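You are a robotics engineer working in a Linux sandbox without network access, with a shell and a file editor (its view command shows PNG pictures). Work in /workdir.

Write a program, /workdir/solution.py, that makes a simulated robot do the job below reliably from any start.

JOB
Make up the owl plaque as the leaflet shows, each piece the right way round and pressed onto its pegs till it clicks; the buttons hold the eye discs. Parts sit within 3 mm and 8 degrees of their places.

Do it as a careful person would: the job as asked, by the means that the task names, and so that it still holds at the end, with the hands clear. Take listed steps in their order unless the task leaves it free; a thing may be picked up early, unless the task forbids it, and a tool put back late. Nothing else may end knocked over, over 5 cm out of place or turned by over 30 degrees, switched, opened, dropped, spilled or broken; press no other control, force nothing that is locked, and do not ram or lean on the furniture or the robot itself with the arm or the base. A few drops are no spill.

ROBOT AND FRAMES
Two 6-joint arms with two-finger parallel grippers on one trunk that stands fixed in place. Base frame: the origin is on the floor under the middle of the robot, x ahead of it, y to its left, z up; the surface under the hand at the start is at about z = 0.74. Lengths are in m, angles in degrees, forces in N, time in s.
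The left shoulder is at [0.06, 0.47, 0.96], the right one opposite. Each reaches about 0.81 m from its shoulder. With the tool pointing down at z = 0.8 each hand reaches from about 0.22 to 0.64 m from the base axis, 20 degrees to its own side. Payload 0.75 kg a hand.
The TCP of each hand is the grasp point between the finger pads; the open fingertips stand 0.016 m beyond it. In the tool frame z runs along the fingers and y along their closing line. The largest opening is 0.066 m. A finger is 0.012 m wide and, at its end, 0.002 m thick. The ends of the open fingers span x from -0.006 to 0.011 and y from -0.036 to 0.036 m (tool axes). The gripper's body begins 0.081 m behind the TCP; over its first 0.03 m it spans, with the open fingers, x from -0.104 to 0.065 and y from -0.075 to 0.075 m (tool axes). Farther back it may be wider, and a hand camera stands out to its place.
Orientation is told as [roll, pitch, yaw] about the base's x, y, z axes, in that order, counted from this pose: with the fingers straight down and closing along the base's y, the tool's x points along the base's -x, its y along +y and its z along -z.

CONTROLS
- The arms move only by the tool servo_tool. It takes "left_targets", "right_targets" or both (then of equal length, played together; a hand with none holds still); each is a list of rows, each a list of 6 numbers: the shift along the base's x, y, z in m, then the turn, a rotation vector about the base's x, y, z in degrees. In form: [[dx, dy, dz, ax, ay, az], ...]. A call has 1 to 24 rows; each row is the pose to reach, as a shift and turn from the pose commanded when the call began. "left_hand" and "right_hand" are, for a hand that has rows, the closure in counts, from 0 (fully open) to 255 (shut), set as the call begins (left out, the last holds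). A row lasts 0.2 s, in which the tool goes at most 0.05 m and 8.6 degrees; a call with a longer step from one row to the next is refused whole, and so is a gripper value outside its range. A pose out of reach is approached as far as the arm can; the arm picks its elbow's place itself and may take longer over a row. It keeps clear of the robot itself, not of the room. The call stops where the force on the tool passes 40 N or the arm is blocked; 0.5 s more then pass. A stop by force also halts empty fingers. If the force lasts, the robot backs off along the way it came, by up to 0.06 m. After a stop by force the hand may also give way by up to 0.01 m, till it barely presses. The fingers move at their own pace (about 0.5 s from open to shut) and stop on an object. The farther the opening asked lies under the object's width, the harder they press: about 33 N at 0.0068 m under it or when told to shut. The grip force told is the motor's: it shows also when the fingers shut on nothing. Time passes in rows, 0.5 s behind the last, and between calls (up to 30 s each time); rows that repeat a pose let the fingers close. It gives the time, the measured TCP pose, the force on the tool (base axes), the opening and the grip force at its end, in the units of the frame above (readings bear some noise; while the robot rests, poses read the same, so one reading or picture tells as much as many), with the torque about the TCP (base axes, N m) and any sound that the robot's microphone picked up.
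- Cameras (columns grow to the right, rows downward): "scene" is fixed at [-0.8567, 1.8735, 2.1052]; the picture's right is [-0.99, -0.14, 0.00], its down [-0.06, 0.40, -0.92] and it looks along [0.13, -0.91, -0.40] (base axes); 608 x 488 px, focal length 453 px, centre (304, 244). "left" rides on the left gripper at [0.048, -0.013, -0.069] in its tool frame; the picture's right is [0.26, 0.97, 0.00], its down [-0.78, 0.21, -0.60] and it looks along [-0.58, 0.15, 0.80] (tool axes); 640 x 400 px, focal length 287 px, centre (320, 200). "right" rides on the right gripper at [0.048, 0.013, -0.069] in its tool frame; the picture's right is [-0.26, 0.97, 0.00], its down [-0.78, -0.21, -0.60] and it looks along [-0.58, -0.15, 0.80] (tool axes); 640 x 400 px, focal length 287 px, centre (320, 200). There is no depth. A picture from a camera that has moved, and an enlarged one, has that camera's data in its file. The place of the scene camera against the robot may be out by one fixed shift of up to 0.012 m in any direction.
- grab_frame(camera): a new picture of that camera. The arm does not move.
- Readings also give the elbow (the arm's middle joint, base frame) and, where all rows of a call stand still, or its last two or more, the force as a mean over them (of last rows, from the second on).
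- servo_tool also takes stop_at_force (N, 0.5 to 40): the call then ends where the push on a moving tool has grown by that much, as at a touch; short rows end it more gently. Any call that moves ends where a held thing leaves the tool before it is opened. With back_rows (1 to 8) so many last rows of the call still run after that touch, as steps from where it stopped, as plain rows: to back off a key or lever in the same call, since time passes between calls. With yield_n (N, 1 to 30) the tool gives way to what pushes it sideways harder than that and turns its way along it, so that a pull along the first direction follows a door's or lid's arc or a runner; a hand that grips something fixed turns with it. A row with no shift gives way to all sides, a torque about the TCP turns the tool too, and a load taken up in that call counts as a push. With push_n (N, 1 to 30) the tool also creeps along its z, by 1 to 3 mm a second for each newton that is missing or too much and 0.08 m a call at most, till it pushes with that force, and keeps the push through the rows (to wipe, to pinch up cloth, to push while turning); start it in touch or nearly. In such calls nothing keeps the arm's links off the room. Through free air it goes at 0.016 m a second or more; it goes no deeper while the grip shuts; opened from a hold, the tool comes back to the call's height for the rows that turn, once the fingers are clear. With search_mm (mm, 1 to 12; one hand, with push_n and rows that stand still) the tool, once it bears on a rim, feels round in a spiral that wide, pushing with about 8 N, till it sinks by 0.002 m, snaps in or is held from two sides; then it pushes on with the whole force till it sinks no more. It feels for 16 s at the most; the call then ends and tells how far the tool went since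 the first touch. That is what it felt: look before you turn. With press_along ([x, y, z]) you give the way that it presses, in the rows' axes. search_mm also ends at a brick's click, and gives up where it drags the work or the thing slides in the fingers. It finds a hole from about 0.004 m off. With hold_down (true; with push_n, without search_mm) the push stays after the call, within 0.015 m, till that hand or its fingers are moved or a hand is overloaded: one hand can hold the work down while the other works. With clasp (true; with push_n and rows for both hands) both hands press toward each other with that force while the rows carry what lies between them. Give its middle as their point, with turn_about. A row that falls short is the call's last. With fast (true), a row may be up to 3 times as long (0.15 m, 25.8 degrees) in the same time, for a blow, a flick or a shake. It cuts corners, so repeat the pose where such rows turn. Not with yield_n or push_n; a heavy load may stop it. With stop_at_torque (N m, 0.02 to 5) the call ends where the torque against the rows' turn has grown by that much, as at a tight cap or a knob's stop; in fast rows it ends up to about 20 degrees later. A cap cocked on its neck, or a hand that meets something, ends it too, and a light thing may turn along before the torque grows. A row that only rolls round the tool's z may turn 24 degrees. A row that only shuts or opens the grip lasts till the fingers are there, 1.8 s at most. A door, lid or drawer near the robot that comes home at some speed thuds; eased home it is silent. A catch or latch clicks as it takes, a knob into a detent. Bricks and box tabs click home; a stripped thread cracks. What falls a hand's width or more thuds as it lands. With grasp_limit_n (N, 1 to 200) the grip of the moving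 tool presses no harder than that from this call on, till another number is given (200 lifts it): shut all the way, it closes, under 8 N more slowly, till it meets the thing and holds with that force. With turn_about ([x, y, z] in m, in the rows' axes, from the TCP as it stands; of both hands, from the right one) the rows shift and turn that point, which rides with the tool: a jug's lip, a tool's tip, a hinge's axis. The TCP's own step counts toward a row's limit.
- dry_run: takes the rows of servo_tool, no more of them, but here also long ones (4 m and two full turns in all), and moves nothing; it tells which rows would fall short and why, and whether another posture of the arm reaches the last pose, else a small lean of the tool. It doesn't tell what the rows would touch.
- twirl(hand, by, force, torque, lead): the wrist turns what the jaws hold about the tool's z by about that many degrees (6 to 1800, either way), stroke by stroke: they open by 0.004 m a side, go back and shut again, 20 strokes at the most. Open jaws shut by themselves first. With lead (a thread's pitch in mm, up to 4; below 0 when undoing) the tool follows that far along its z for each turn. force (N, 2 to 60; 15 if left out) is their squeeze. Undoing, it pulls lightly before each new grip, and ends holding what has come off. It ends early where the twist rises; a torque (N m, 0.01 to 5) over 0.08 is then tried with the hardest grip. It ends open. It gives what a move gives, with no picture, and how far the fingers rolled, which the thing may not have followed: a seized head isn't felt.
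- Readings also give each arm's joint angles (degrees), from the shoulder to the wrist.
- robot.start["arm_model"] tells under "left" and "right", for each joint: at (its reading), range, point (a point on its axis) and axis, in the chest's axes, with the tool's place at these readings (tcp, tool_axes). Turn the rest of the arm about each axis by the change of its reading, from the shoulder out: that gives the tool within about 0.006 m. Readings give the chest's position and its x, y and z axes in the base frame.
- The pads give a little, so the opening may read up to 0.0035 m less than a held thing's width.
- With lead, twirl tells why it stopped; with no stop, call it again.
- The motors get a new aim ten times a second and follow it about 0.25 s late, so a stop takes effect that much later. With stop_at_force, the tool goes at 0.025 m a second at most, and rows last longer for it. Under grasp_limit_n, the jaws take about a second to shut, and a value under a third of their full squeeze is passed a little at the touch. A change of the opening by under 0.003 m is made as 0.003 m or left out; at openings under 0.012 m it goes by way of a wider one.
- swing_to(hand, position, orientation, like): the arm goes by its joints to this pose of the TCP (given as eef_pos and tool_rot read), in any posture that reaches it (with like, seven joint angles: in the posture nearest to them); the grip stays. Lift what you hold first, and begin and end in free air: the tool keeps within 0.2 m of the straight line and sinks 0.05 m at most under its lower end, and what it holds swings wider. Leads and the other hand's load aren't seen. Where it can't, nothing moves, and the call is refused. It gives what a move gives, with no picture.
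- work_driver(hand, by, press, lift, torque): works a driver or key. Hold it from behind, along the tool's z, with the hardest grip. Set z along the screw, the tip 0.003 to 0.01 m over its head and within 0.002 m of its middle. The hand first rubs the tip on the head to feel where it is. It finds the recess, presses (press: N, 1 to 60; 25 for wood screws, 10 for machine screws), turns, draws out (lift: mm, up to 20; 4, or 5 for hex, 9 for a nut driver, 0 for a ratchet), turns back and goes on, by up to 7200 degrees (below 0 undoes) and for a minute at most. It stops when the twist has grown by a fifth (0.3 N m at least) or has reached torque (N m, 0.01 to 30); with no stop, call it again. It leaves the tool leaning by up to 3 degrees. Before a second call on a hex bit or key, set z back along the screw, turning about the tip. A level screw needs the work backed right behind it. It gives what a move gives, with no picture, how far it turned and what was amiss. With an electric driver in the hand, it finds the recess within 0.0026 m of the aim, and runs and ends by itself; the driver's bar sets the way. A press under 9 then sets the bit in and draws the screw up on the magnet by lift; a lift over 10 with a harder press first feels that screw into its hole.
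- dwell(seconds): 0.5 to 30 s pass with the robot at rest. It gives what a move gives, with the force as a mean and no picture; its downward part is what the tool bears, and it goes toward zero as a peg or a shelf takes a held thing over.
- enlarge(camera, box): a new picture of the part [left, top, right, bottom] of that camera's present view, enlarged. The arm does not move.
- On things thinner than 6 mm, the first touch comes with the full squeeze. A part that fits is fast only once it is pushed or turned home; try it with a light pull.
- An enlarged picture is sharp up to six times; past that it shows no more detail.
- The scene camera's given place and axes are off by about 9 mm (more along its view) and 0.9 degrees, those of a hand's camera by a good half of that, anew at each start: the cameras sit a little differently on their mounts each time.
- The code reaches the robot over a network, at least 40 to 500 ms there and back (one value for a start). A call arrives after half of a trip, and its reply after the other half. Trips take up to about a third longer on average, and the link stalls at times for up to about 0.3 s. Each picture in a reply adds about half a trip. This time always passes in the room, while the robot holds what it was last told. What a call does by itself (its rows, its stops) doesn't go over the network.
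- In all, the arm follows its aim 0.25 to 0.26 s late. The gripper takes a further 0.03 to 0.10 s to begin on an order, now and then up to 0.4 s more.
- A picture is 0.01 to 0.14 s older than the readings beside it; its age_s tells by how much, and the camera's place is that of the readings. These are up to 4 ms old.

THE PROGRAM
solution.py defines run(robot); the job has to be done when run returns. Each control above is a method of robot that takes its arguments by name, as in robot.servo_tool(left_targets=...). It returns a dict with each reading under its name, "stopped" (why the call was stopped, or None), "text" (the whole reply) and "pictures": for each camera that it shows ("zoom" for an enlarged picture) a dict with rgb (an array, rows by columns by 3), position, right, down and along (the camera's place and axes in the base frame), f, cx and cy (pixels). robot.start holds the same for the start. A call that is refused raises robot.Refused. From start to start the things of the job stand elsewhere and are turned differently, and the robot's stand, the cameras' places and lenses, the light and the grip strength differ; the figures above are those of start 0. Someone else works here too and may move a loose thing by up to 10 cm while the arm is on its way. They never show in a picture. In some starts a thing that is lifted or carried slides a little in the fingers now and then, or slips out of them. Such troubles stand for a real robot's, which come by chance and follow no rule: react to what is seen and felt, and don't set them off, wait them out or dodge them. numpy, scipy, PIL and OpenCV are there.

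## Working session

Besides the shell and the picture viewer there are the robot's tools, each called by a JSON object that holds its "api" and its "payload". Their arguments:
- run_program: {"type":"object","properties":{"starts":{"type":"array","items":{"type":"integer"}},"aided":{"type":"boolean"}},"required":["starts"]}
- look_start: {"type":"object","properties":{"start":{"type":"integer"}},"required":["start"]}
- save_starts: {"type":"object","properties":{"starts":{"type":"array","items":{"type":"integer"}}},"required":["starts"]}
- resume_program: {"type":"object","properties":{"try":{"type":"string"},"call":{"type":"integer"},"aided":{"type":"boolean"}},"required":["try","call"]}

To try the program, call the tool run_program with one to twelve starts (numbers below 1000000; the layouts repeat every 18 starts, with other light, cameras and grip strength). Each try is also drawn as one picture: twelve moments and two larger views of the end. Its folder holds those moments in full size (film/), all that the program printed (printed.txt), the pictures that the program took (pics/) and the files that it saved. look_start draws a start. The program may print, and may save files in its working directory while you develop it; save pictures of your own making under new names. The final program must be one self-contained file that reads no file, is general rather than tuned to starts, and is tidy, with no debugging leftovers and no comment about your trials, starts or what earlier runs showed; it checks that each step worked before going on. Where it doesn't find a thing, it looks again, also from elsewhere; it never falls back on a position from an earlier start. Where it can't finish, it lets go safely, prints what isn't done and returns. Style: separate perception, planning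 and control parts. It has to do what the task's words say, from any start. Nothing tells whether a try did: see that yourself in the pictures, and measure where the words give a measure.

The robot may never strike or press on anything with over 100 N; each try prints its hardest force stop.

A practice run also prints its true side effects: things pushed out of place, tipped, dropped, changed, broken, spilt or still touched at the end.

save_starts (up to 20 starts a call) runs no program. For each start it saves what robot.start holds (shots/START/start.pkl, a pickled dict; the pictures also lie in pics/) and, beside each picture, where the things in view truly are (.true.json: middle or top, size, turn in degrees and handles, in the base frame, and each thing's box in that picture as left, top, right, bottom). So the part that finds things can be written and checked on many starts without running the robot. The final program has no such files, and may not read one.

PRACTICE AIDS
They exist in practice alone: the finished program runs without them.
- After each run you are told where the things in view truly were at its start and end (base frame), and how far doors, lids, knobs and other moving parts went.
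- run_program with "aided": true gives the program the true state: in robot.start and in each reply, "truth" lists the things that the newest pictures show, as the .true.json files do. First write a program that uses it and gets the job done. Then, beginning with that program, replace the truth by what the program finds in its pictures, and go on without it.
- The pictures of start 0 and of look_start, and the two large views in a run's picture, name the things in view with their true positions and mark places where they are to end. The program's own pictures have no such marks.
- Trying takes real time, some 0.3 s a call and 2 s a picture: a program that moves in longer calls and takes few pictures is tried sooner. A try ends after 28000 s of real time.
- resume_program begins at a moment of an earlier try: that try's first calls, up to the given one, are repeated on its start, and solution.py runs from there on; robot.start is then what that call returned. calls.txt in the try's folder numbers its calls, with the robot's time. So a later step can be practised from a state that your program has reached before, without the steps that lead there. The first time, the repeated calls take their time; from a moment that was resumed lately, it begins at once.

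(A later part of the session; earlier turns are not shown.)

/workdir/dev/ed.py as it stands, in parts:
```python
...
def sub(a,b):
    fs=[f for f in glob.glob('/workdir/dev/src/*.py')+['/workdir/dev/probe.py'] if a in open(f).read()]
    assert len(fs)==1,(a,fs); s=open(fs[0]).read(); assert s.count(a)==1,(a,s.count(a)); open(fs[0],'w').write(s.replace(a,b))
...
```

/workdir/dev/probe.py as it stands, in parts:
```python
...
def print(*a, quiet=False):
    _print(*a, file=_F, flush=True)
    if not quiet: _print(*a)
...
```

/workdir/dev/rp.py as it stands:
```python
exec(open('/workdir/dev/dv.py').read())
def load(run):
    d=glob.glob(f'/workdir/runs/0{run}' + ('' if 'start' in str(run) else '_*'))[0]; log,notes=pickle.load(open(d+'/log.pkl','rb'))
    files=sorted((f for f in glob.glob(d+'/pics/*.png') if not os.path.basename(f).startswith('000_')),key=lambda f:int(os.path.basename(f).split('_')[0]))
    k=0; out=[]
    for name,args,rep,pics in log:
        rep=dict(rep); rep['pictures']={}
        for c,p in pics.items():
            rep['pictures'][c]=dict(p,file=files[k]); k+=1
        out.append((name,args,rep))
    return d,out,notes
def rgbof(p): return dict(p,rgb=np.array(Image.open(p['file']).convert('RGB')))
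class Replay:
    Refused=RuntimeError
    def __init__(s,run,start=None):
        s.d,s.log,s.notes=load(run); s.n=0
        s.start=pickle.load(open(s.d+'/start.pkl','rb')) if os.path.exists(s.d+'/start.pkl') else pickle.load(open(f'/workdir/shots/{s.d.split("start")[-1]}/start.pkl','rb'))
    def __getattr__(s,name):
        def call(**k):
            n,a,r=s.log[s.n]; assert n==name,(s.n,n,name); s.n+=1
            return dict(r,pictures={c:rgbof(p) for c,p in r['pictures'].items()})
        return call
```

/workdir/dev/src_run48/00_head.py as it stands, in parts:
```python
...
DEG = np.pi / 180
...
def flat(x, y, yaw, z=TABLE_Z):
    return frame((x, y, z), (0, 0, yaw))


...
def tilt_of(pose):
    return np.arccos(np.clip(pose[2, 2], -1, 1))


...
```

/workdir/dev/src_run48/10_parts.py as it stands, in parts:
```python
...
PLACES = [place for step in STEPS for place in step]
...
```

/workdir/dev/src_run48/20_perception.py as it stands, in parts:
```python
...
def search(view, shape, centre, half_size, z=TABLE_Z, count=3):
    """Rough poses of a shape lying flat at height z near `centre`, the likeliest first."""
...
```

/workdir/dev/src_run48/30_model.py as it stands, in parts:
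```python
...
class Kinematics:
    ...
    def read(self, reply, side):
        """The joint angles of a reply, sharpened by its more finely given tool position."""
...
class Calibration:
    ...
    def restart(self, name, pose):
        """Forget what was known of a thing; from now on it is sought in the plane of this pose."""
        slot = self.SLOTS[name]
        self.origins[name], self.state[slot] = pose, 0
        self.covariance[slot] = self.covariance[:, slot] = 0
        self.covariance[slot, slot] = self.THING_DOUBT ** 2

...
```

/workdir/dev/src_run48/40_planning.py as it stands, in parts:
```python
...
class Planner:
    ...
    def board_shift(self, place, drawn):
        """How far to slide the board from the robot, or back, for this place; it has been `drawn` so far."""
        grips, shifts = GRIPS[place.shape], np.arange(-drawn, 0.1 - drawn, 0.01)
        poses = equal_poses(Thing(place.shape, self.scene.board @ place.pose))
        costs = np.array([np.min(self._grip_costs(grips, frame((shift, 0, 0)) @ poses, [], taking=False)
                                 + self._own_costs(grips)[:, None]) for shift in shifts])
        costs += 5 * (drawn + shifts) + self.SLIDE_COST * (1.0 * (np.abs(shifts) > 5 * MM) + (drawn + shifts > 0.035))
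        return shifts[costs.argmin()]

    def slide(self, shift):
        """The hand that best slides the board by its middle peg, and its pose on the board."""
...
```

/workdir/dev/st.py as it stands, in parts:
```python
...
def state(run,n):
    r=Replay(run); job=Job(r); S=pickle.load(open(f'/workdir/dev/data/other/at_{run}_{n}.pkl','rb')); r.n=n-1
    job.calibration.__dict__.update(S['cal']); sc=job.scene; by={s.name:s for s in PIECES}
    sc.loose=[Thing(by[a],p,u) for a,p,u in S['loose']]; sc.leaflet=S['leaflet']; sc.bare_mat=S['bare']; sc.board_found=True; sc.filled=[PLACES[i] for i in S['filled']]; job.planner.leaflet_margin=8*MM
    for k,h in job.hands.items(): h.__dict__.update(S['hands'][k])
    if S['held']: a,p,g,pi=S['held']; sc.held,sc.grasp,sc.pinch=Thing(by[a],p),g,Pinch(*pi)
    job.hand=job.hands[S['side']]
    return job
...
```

View /tmp/v/a.png

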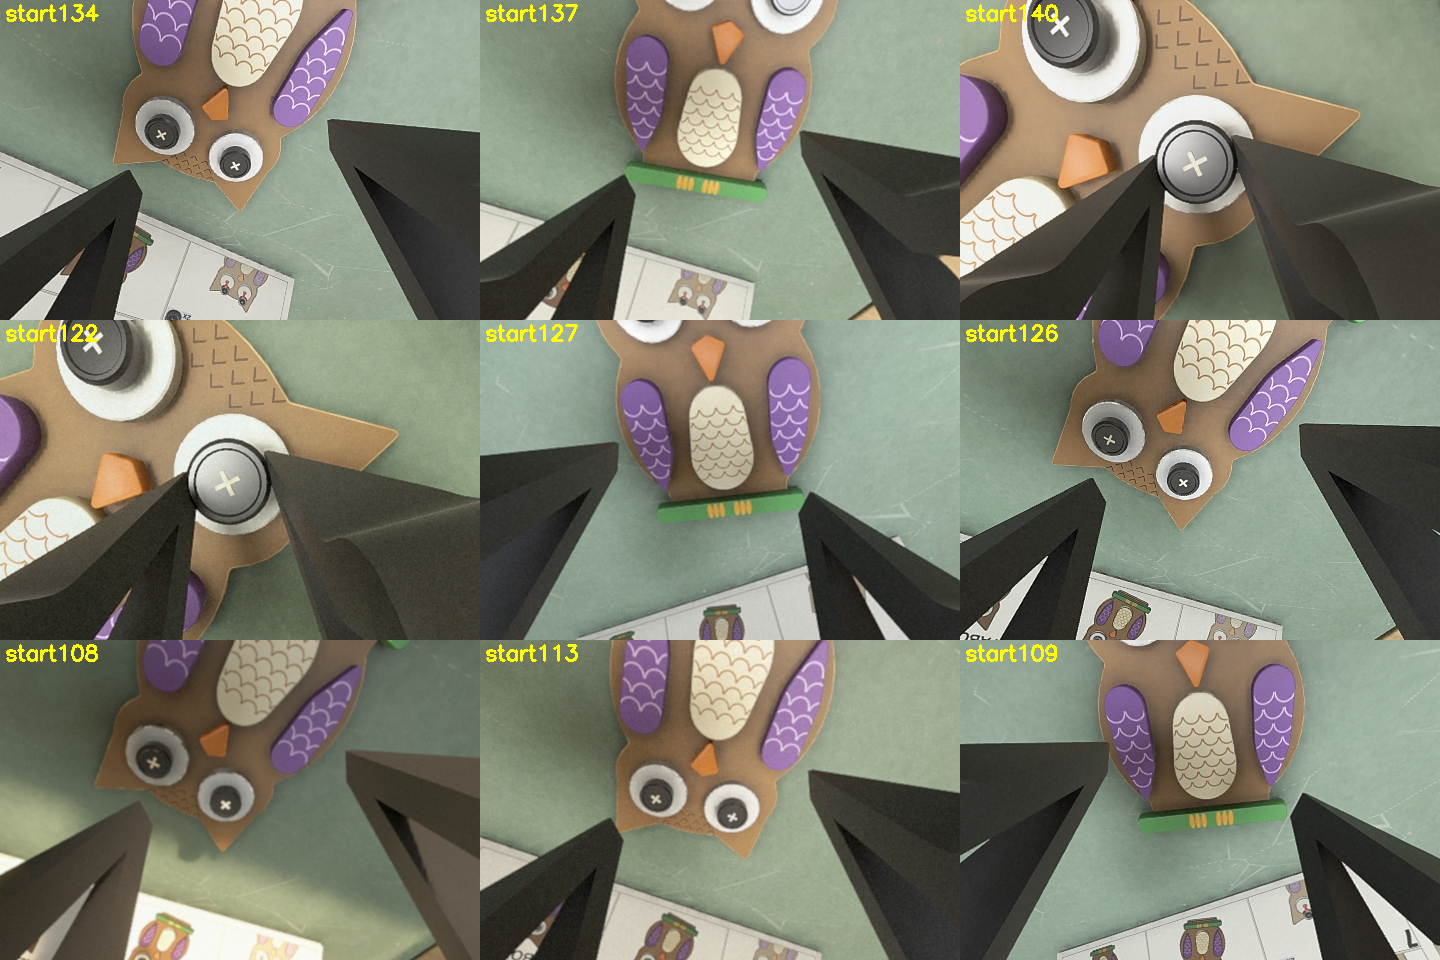

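```bash
cd /workdir; sed -n 12,62p runs/049_start141/log.txt | cut -c1-140
```

```text
[29] stock [('wing', '(0.2901 0.0385 0.7400 yaw 11.2 tilt 0.0)'), ('eye disc', '(0.2995 0.1359 0.7400 yaw -0.0 tilt 0.0)'), ('belly', '(0.40
[32] grip 0.02 -> 0.02 0.0
[34] board True (0.2986 -0.1597 0.7400 yaw 7.9 tilt 0.0) seen 0.40 agr 0.98 tipz 53.1
[36] board True (0.2985 -0.1597 0.7400 yaw 7.9 tilt 0.0) seen 0.31 agr 0.95 tipz 25.2
[38] grip 0 -> 0.0052 32.6
[40] grip 0.0192 -> 0.0192 0.0
[42] grip 0.066 -> 0.0659 0.0
[44] board True (0.3568 -0.1590 0.7400 yaw 7.6 tilt 0.0) seen 0.61 agr 1.00 tipz 144.9
[47] board True (0.2781 -0.1490 0.7400 yaw 7.5 tilt 0.0) seen 0.65 agr 0.96 tipz 87.0
[50] board True (0.2704 -0.1499 0.7400 yaw 7.5 tilt 0.0) seen 0.55 agr 0.97 tipz 99.7
[52] board True (0.2699 -0.1493 0.7400 yaw 7.5 tilt 0.0) seen 0.27 agr 0.97 tipz 63.0
[52] SLID BOARD 0.06 -0.028579626271131864
[55] board False (0.2699 -0.1493 0.7400 yaw 7.5 tilt 0.0)  tipz 239.0
[57] board False (0.2699 -0.1493 0.7400 yaw 7.5 tilt 0.0)  tipz 220.0
[59] board True (0.2697 -0.1488 0.7400 yaw 7.5 tilt 0.0) seen 0.43 agr 0.99 tipz 265.1
[61] board False (0.2697 -0.1488 0.7400 yaw 7.5 tilt 0.0)  tipz 200.1
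[63] board False (0.2697 -0.1488 0.7400 yaw 7.5 tilt 0.0)  tipz 159.0
[65] board False (0.2697 -0.1488 0.7400 yaw 7.5 tilt 0.0)  tipz 164.5
[67] board True (0.2702 -0.1491 0.7400 yaw 7.4 tilt 0.0) seen 0.13 agr 0.99 tipz 174.7
[69] board True (0.2708 -0.1493 0.7400 yaw 7.3 tilt 0.0) seen 1.00 agr 0.83 tipz 155.0
[72] board True (0.2707 -0.1498 0.7400 yaw 7.3 tilt 0.0) seen 0.32 agr 1.00 tipz 239.9
[74] board False (0.2707 -0.1498 0.7400 yaw 7.3 tilt 0.0)  tipz 220.3
[76] board True (0.2707 -0.1497 0.7400 yaw 7.3 tilt 0.0) seen 0.70 agr 0.99 tipz 262.3
[78] board True (0.2706 -0.1498 0.7400 yaw 7.2 tilt 0.0) seen 0.11 agr 0.87 tipz 201.0
[80] board True (0.2706 -0.1497 0.7400 yaw 7.2 tilt 0.0) seen 0.03 agr 1.00 tipz 157.5
[82] board True (0.2706 -0.1497 0.7400 yaw 7.2 tilt 0.0) seen 0.32 agr 1.00 tipz 161.3
[84] board True (0.2706 -0.1497 0.7400 yaw 7.2 tilt 0.0) seen 0.80 agr 1.00 tipz 177.1
[86] board True (0.2708 -0.1497 0.7400 yaw 7.3 tilt 0.0) seen 0.62 agr 0.88 tipz 156.2
[86] stock [('belly', '(0.4085 0.0182 0.7400 yaw -78.7 tilt 0.0)'), ('wing', '(0.2913 0.0375 0.7400 yaw 11.0 tilt 0.0)'), ('eye disc', '(0.3
[86] ANEW
Trying again: neither arm can take the perch to its place.
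[87] grip 0.0729 -> 0.0659 0.0
[90] grip 0.02 -> 0.02 0.0
[92] board True (0.2708 -0.1499 0.7400 yaw 7.4 tilt 0.0) seen 0.36 agr 0.98 tipz 60.7
[94] board True (0.2707 -0.1500 0.7400 yaw 7.4 tilt 0.0) seen 0.31 agr 0.97 tipz 24.8
[96] grip 0 -> 0.0052 33.2
[98] grip 0.0192 -> 0.0192 0.1
[100] grip 0.066 -> 0.0659 0.1
[102] board True (0.3570 -0.1471 0.7400 yaw 6.7 tilt 0.0) seen 0.61 agr 0.99 tipz 143.7
[105] board True (0.3573 -0.1466 0.7400 yaw 6.7 tilt 0.0) seen 0.56 agr 0.98 tipz 85.0
[108] board True (0.3575 -0.1469 0.7400 yaw 6.7 tilt 0.0) seen 0.51 agr 0.99 tipz 100.0
[110] board True (0.3573 -0.1469 0.7400 yaw 6.7 tilt 0.0) seen 0.56 agr 0.99 tipz 63.1
[110] SLID BOARD 0.08857962627113188 0.05800416267781172
[110] === MOVE perch right tilt 0 rock 9.0 cost 2.47  clock None
[111] grip 0.03 -> 0.03 0.2
[113] piece perch (0.2369 -0.3581 0.7400 yaw 75.1 tilt 0.0)  [[0.19, 0.15]] seen 0.74 agr 0.89 tipz 55.1
[115] piece perch (0.2369 -0.3579 0.7400 yaw 75.1 tilt 0.0)  [[0.41, 0.39]] seen 0.75 agr 0.90 tipz 15.2
[119] piece perch (0.2370 -0.3579 0.7400 yaw 75.1 tilt 0.0)  [[0.54, 0.47]] seen 0.75 agr 0.91 tipz 3.4
[120] grip 0.007 -> 0.0152 30.2
[123] held True [ 0.41 -0.17 -0.2  -1.27 -0.01  0.14] 
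[123] board True (0.3572 -0.1469 0.7400 yaw 6.8 tilt 0.0) seen 0.16 agr 0.99 tipz 43.2
```

```bash
cd /workdir; cat > dev/moves.py <<'E'
import glob,re,numpy as np
for f in sorted(glob.glob('/workdir/runs/0[2-9]*_*/log.txt')):
    last=None; stage='survey'; slide=False; pieces={}
    L=open(f).read().split('\n')
    for i,l in enumerate(L):
        m=re.search(r'=== MOVE (.*?) (left|right)',l)
        if m: stage=m.group(1)
        if re.search(r'grip 0 -> 0.00[3-7]',l): slide=True
        m=re.search(r'^\[(\d+)\] board True \((\S+) (\S+) \S+ yaw (\S+)',l)
        if m:
            p=np.array([float(a) for a in m.groups()[1:]])
            if last is not None and not slide and np.linalg.norm(p[:2]-last[:2])>0.028: print(f.split('/')[-2],m.group(1),stage,last,'->',p)
            last=p; slide=False
E
python dev/moves.py
```

```text
030_start15 52 survey [ 0.3552 -0.1553  7.8   ] -> [ 0.3774 -0.2111  8.7   ]
030_start3 8 survey [0.4013 0.0179 5.    ] -> [ 0.3731  0.0111 -0.4   ]
033_start13 25 survey [ 3.920e-01 -1.093e-01 -1.589e+02] -> [ 4.054e-01 -1.581e-01 -1.590e+02]
033_start2 25 survey [ 3.395e-01 -1.950e-02  1.685e+02] -> [ 3.416e-01 -7.810e-02  1.693e+02]
034_start54 25 survey [ 0.295   0.0216 -8.7   ] -> [ 0.284   0.0862 -8.6   ]
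034_start55 26 survey [3.296e-01 1.607e-01 1.619e+02] -> [  0.3262   0.2487 161.4   ]
035_start54 25 survey [ 0.295   0.0216 -8.7   ] -> [ 0.284   0.0862 -8.6   ]
036_start60 1253 eye button [ 0.5099 -0.12    8.1   ] -> [ 0.4637 -0.2521 29.5   ]
036_start60 1288 eye button [ 0.4638 -0.2516 29.6   ] -> [  0.4792  -0.2944 -11.2   ]
036_start60 1335 eye button [  0.4799  -0.2952 -11.1   ] -> [  0.5555  -0.1192 -79.7   ]
038_start67 25 survey [ 3.915e-01 -1.092e-01 -1.590e+02] -> [ 3.960e-01 -7.210e-02 -1.603e+02]
038_start72 25 survey [ 0.2931  0.0223 -9.    ] -> [ 0.3071  0.0715 -9.8   ]
038_start76 11 survey [ 0.3827  0.0443 -8.    ] -> [  0.4031   0.0239 -22.    ]
043_start102 25 survey [ 0.357  -0.0997  8.9   ] -> [ 0.3781 -0.1552  9.8   ]
045_start114 25 survey [ 0.4879 -0.13    6.8   ] -> [ 0.4271 -0.1084  4.7   ]
049_start141 47 survey [ 0.3568 -0.159   7.6   ] -> [ 0.2781 -0.149   7.5   ]
```

```bash
cd /workdir; cat > /tmp/e.py <<'E'
exec(open('/workdir/dev/ed.py').read())
sub('''np.arange(-drawn, 0.1 - drawn, 0.01)''','''np.arange(-drawn, 0.18 - drawn, 0.01)''')
E
python /tmp/e.py; cat dev/src/00_head.py; sed -n 95,210p dev/src/20_perception.py
```

```text
"""Make up the owl plaque: press its nine pieces onto the back board in the leaflet's order.

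The arms' readings are some degrees out, so the program calibrates both arms on the board while it
works, and steers every grasp and every push by what the hand's own camera sees.
Lengths are in metres and angles in radians unless a name says otherwise; poses are 4 x 4 matrices.
"""
import copy
import functools
import itertools
from collections import namedtuple

import cv2
import numpy as np
from scipy import ndimage
from scipy.spatial import KDTree
from scipy.spatial.transform import Rotation

MM = 0.001
DEG = np.pi / 180
TABLE_Z = 0.74


# ======================================================================================
# Geometry
# ======================================================================================

def frame(position=(0, 0, 0), turn=(0, 0, 0)):
    """The pose with this position and this rotation vector."""
    pose = np.eye(4)
    pose[:3, :3] = cv2.Rodrigues(np.array(turn, float))[0]
    pose[:3, 3] = position
    return pose


def flat(x, y, yaw, z=TABLE_Z):
    return frame((x, y, z), (0, 0, yaw))


def inverse(pose):
    back = np.eye(4)
    back[:3, :3] = pose[:3, :3].T
    back[:3, 3] = -pose[:3, 3] @ pose[:3, :3]
    return back


def apply(pose, points):
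    return np.asarray(points) @ pose[:3, :3].T + pose[:3, 3]


def apply_each(poses, points):
    """Every point in every pose: the poses' leading axes, then the points'."""
    return points @ np.swapaxes(poses[..., :3, :3], -1, -2) + poses[..., None, :3, 3]


def nudge(pose, step):
    """The pose after a shift and a turn (six numbers) in its own axes."""
    return pose @ frame(step[:3], step[3:])


def step_between(start, end):
    """The six numbers with which nudge() takes one pose to the other."""
    change = inverse(start) @ end
    return np.r_[change[:3, 3], Rotation.from_matrix(change[:3, :3]).as_rotvec()]


def gap_to(poses, goals):
    """Shifts and rotation vectors from poses to goals, in the base's axes."""
    turns = goals[..., :3, :3] @ np.swapaxes(poses[..., :3, :3], -1, -2)
    axes = (turns[..., [2, 0, 1], [1, 2, 0]] - turns[..., [1, 2, 0], [2, 0, 1]]) / 2
    sines, cosines = np.linalg.norm(axes, axis=-1), (np.trace(turns, axis1=-2, axis2=-1) - 1) / 2
    angles = np.arctan2(sines, cosines) / np.maximum(sines, 1e-12)
    return np.concatenate([(goals - poses)[..., :3, 3], axes * angles[..., None]], axis=-1)


def raised(pose, height):
    return frame((0, 0, height)) @ pose


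def turned(pose, turn):
    return pose @ frame(turn=(0, 0, turn))


def yaw_of(pose):
    return np.arctan2(pose[..., 1, 0], pose[..., 0, 0])


def tilt_of(pose):
    return np.arccos(np.clip(pose[2, 2], -1, 1))


def distance(first, second):
    """How far apart two poses are, seen from above."""
    return np.linalg.norm(first[:2, 3] - second[:2, 3])


def wrap(angle):
    return (angle + np.pi) % (2 * np.pi) - np.pi


def at_height(points, z):
    return np.c_[points, np.broadcast_to(z, len(points))]


def oval(x, half_length, half_width, count=32):
    angles = np.linspace(0, 2 * np.pi, count, endpoint=False)
    return np.c_[x + half_length * np.cos(angles), half_width * np.sin(angles)] * MM


def mirrored(half):
    """A closed outline, anticlockwise, from its upper half in millimetres."""
    half = np.array(half, float)
    return np.vstack([half, half[-2:0:-1] * [1, -1]]) * MM


def resample(outline, spacing):
    """Evenly spaced points on a closed outline, and the directions in which it runs there."""
    closed = np.vstack([outline, outline[:1]])
    run = np.r_[0, np.cumsum(np.linalg.norm(np.diff(closed, axis=0), axis=1))]
    stops = np.linspace(0, run[-1], int(run[-1] / spacing), endpoint=False)

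    def point(where):
        return np.stack([np.interp(where % run[-1], run, closed[:, i]) for i in (0, 1)], axis=1)

    along = point(stops + 0.8 * MM) - point(stops - 0.8 * MM)
    return point(stops), along / np.linalg.norm(along, axis=1, keepdims=True)


    light = colours[..., 0]
    drop, dip = light[inner] - light[outer], np.minimum(light[inner], light[outer]) - light[:, gap:-gap]
    strange = (unlike[outer] - unlike[inner]) / 2.5
    cooling = (colours[inner] - colours[outer])[..., 1]
    change = np.choose(kind, [strange, cooling / 0.3, drop / 0.25, strange, dip / 0.15, np.abs(drop) / 0.15])
    sharpness = np.tanh(np.maximum(slope / smooth.mean(axis=-1), 0)[:, gap:-gap] / 0.03)
    return sharpness * np.clip(change, 0, 1) * np.exp(-(unlike[inner] / 4) ** 2), slope


def trace(view, outline, pose, reach):
    """Look across each visible point of a contour for its edge, up to `reach` pixels away."""
    outline = chosen(outline, view.shows(view.project(apply(pose, outline.points))))
    world = apply(pose, outline.points)
    if len(world) == 0:
        return Edges(world, np.zeros((0, 2)), np.zeros((0, 2)), np.zeros(0))
    pixels = view.project(world)
    along, out = (view.project(world + 0.1 * MM * way @ pose[:3, :3].T) - pixels
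                  for way in (outline.along, outline.outward))
    along /= np.linalg.norm(along, axis=1, keepdims=True) + 1e-12
    normals = along[:, ::-1] * [1, -1]
    normals *= np.where(np.sum(normals * out, axis=1) < 0, -1, 1)[:, None]

    gap = 5
    offsets = np.arange(-2 * reach - gap, 2 * reach + gap + 1) / 2
    line = pixels[:, None] + offsets[:, None] * normals[:, None]
    profile = sum(sample(view.image, line + side * along[:, None]) for side in (-1, 0, 1)) / 3
    score, slope = edge_scores(profile, outline, gap)
    before, middle, after = (slope[:, gap + k:len(offsets) - gap + k] for k in (-1, 0, 1))
    score *= (middle >= before) & (middle > after) & view.shows(line[:, gap:-gap])
    best = np.argmax(score * np.exp(-(offsets[gap:-gap] / reach) ** 2), axis=1)
    pick = np.arange(len(best)), best
    bend = np.minimum(before[pick] - 2 * middle[pick] + after[pick], -1e-9)
    where = offsets[gap + best] + np.clip((before[pick] - after[pick]) / (2 * bend), -0.5, 0.5) / 2
    edges = Edges(outline.points, pixels + where[:, None] * normals, normals, np.minimum(score[pick] / 0.4, 1))
    # A print shows only on one face, a groove or a crease only in the right light: missing, they count as unseen.
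    return chosen(edges, (outline.kind < PRINT) | (edges.weights > 0.4))


def misses(view, edges, pose, camera=None):
    """By how many pixels the edges lie outside those of the part at this pose."""
    return np.sum((edges.pixels - view.project(apply(pose, edges.points), camera)) * edges.normals, axis=1)


def fit(views, outline_from, pose, spread, reach=3 * MM, prior=None):
    """Settle a part's pose on its edges; `spread` is how far it may stray from `prior`, in its own axes."""
    prior, spread = pose if prior is None else prior, np.array(spread)
    scale = np.mean([view.focal / np.linalg.norm(pose[:3, 3] - view.camera[:3, 3]) for view in views])
    noise = np.hypot(0.4, 0.15 * MM * scale)
    trust = 0.25 / noise ** 2

    def all_misses(at):
        return np.concatenate([misses(view, edges, at) for view, edges in zip(views, traces)])

    pixels, reaches = reach * scale, [2, 2]
    while pixels > 2.5:
        reaches.insert(-2, int(np.ceil(pixels)))
        pixels *= 0.6
    for pixels in reaches:
        outlines = [outline_from(apply(inverse(pose), view.camera[:3, 3])) for view in views]
        traces = [trace(view, outline, pose, pixels) for view, outline in zip(views, outlines)]
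        strengths = np.concatenate([edges.weights for edges in traces])
        for width in max(pixels / 2, noise), max(pixels / 3, noise), max(pixels / 4, noise):
            error = all_misses(pose)
            slopes = np.stack([(error - all_misses(nudge(pose, 1e-6 * axis))) / 1e-6 for axis in np.eye(6)], axis=1)
            weights = strengths / (1 + (error / width / 1.5) ** 2) ** 2 * trust
            normal = slopes.T @ (weights[:, None] * slopes) + np.diag(spread ** -2)
            pose = nudge(pose, np.linalg.solve(normal, slopes.T @ (weights * error)
                                               + step_between(pose, prior) / spread ** 2))
    agreeing = strengths * np.exp(-(all_misses(pose) / (2.5 * noise)) ** 4)
    first = traces[0]._replace(weights=agreeing[:len(traces[0].weights)] * trust)
    return Fit(pose, first, len(agreeing) / sum(len(outline.points) for outline in outlines),
               agreeing.sum() / max(len(agreeing), 8))


def grid_around(centre, half_size, cell):
    return np.dstack(np.meshgrid(*(np.arange(c - h, c + h, cell)
                                   for c, h in zip(centre, np.broadcast_to(half_size, 2)))))


def stencil(outline, yaw, cell, band):
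    """Weights that answer to a band inside a turned outline against a band outside it."""
    half = int((np.linalg.norm(outline, axis=1).max() + band) / cell) + 2
    corners = apply(flat(0, 0, yaw, 0), at_height(outline, 0))[:, :2] / cell + half
    mask = np.zeros((2 * half + 1,) * 2, np.uint8)
    cv2.fillPoly(mask, [np.int32(np.round(corners * 16))], 1, shift=4)
    inside, outside = (m & (cv2.distanceTransform(np.uint8(m), cv2.DIST_L2, 3) <= band / cell)
                       for m in (mask == 1, mask == 0))
    return np.float32(inside / inside.sum() - outside / outside.sum()) / 2


def search(view, shape, centre, half_size, z=TABLE_Z, count=3):
    """Rough poses of a shape lying flat at height z near `centre`, the likeliest first."""
    cell = np.clip(shape.radius / 25, 1.2 * MM, 3 * MM)
    grid = grid_around(centre, np.add(half_size, shape.radius), cell)
    evidence = view.from_above(shape.colour, grid, z + shape.height / 2)
    if np.sum(evidence > 0.5) * cell ** 2 < 0.2 * cv2.contourArea(np.float32(shape.outline)):
        return []
    yaws = [0] if shape.round else np.arange(0, 360, 5 if shape is BOARD else 10) * DEG
    band = np.clip(shape.radius / 6, 5 * MM, 12 * MM)
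    scores = np.stack([cv2.filter2D(evidence, -1, stencil(shape.outline, yaw, cell, band),
                                    borderType=cv2.BORDER_CONSTANT) for yaw in yaws])
    poses = []
    for _ in range(count):
        turn, row, column = np.unravel_index(np.argmax(scores), scores.shape)
        if scores[turn, row, column] < 0.2:
            break
        poses.append(flat(*grid[row, column], yaws[turn], z))
        alike = np.abs(wrap(np.array(yaws) - yaws[turn])) < 40 * DEG
        near = np.linalg.norm(grid - grid[row, column], axis=-1) < max(shape.radius * 0.6, 12 * MM)
        scores[alike[:, None, None] & near] = 0
    return poses
```

```bash
cd /workdir; cat dev/st.py; python dev/at.py 49_start141 src_run48 88
```

```text
exec(open('/workdir/dev/rp.py').read())
def state(run,n):
    r=Replay(run); job=Job(r); S=pickle.load(open(f'/workdir/dev/data/other/at_{run}_{n}.pkl','rb')); r.n=n-1
    job.calibration.__dict__.update(S['cal']); sc=job.scene; by={s.name:s for s in PIECES}
    sc.loose=[Thing(by[a],p,u) for a,p,u in S['loose']]; sc.leaflet=S['leaflet']; sc.bare_mat=S['bare']; sc.board_found=True; sc.filled=[PLACES[i] for i in S['filled']]; job.planner.leaflet_margin=8*MM
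    for k,h in job.hands.items(): h.__dict__.update(S['hands'][k])
    if S['held']: a,p,g,pi=S['held']; sc.held,sc.grasp,sc.pinch=Thing(by[a],p),g,Pinch(*pi)
    job.hand=job.hands[S['side']]
    return job
def fm(T): return f'({T[0,3]:.4f} {T[1,3]:.4f} {T[2,3]:.4f} yaw {yaw_of(T)/DEG:.0f})'
def desc(m): return f"{m.piece.shape.name} {m.grip.side} yaw {(yaw_of(m.source)+m.grip.pinch.yaw)/DEG:.0f} tilt {m.grip.tilt/DEG:.0f} rock {m.grip.rock/MM} cost {m.cost:.2f} "+m.action+' '+fm(m.goal)
Trying again: neither arm can take the perch to its place.
saved 49_start141 [88]
```

```bash
cd /workdir; head -8 dev/dv.py; cat > /tmp/t.py <<'E'
exec(open('/workdir/dev/st.py').read())
job=state('49_start141',88); p=job.planner
for y in (-0.15,0.02):
  for x in (0.30,0.27,0.25,0.23,0.21,0.2):
    job.calibration.restart('board',flat(x,y,7*DEG))
    s=p.board_shift(PLACES[0],0)
    try: side,T=p.slide(s); msg=side+' tilt %.0f'%(180-tilt_of(T)/DEG)
    except Trouble as t: msg=str(t)
    job.calibration.restart('board',flat(x+s,y,7*DEG))
    print(y,x,'shift %.2f'%s,msg,'back %.2f'%p.board_shift(PLACES[1],s))
E
python /tmp/t.py
```

```text
import glob, pickle, json, time, sys, os
for _f in sorted(glob.glob('/workdir/dev/src/*.py')): exec(compile(open(_f).read(),_f,'exec'))
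from PIL import Image
np.set_printoptions(precision=2,suppress=True,linewidth=190)
def campose(p):
    T=np.eye(4); T[:3,:3]=Rotation.from_matrix(np.array([p['right'],p['down'],p['along']]).T).as_matrix(); T[:3,3]=p['position']; return T
def toolpose(o,h):
    T=np.eye(4); T[:3,:3]=Rotation.from_euler('xyz',o[h+'_tool_rot'],degrees=True).as_matrix()@np.diag([-1.,1,-1]); T[:3,3]=o[h+'_eef_pos']; return T
-0.15 0.3 shift 0.06 right tilt 0 back -0.06
-0.15 0.27 shift 0.09 right tilt 0 back -0.09
-0.15 0.25 shift 0.11 right tilt 0 back -0.09
-0.15 0.23 shift 0.13 right tilt 0 back -0.10
-0.15 0.21 shift 0.15 right tilt 16 back 0.00
-0.15 0.2 shift 0.16 right tilt 24 back 0.00
0.02 0.3 shift 0.06 left tilt 0 back -0.06
0.02 0.27 shift 0.09 left tilt 0 back -0.09
0.02 0.25 shift 0.11 left tilt 0 back -0.09
0.02 0.23 shift 0.13 left tilt 8 back -0.10
0.02 0.21 shift 0.15 left tilt 16 back 0.00
0.02 0.2 shift 0.16 left tilt 24 back 0.00
```

```bash
cd /workdir && cat dev/src/*.py > solution.py && awk 'length>120' solution.py | wc -l && python -c "import ast;ast.parse(open('solution.py').read());print('ok')" && wc -l solution.py && diff -r dev/src dev/src_run48; grep -n "open(\|np.save\|imwrite\|pickle\|truth" solution.py; grep -n "print(" solution.py
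```

```text
0
ok
2035 solution.py
diff -r dev/src/40_planning.py dev/src_run48/40_planning.py
269c269
<         grips, shifts = GRIPS[place.shape], np.arange(-drawn, 0.18 - drawn, 0.01)
---
>         grips, shifts = GRIPS[place.shape], np.arange(-drawn, 0.1 - drawn, 0.01)
887:def footprint(shape):
1050:            room = room_among(apply(thing.pose, footprint(thing.shape)), self.obstacles())
1266:        points = apply_each(poses, footprint(shape))
1301:            room = room_among(apply_each(way, footprint(piece.shape)), obstacles).min(axis=-1)
1906:        print(f"The {move.place.shape.name} has had the full push, though no click was heard.")
1985:                print(f"Trying again: {trouble}.")
2011:                print(f"While withdrawing: {trouble}.")
2025:            print("The owl plaque is made up.")
2027:            print(f"Giving up: {trouble}.")
2031:            print(f"Not done: {', '.join(undone)}.")
```

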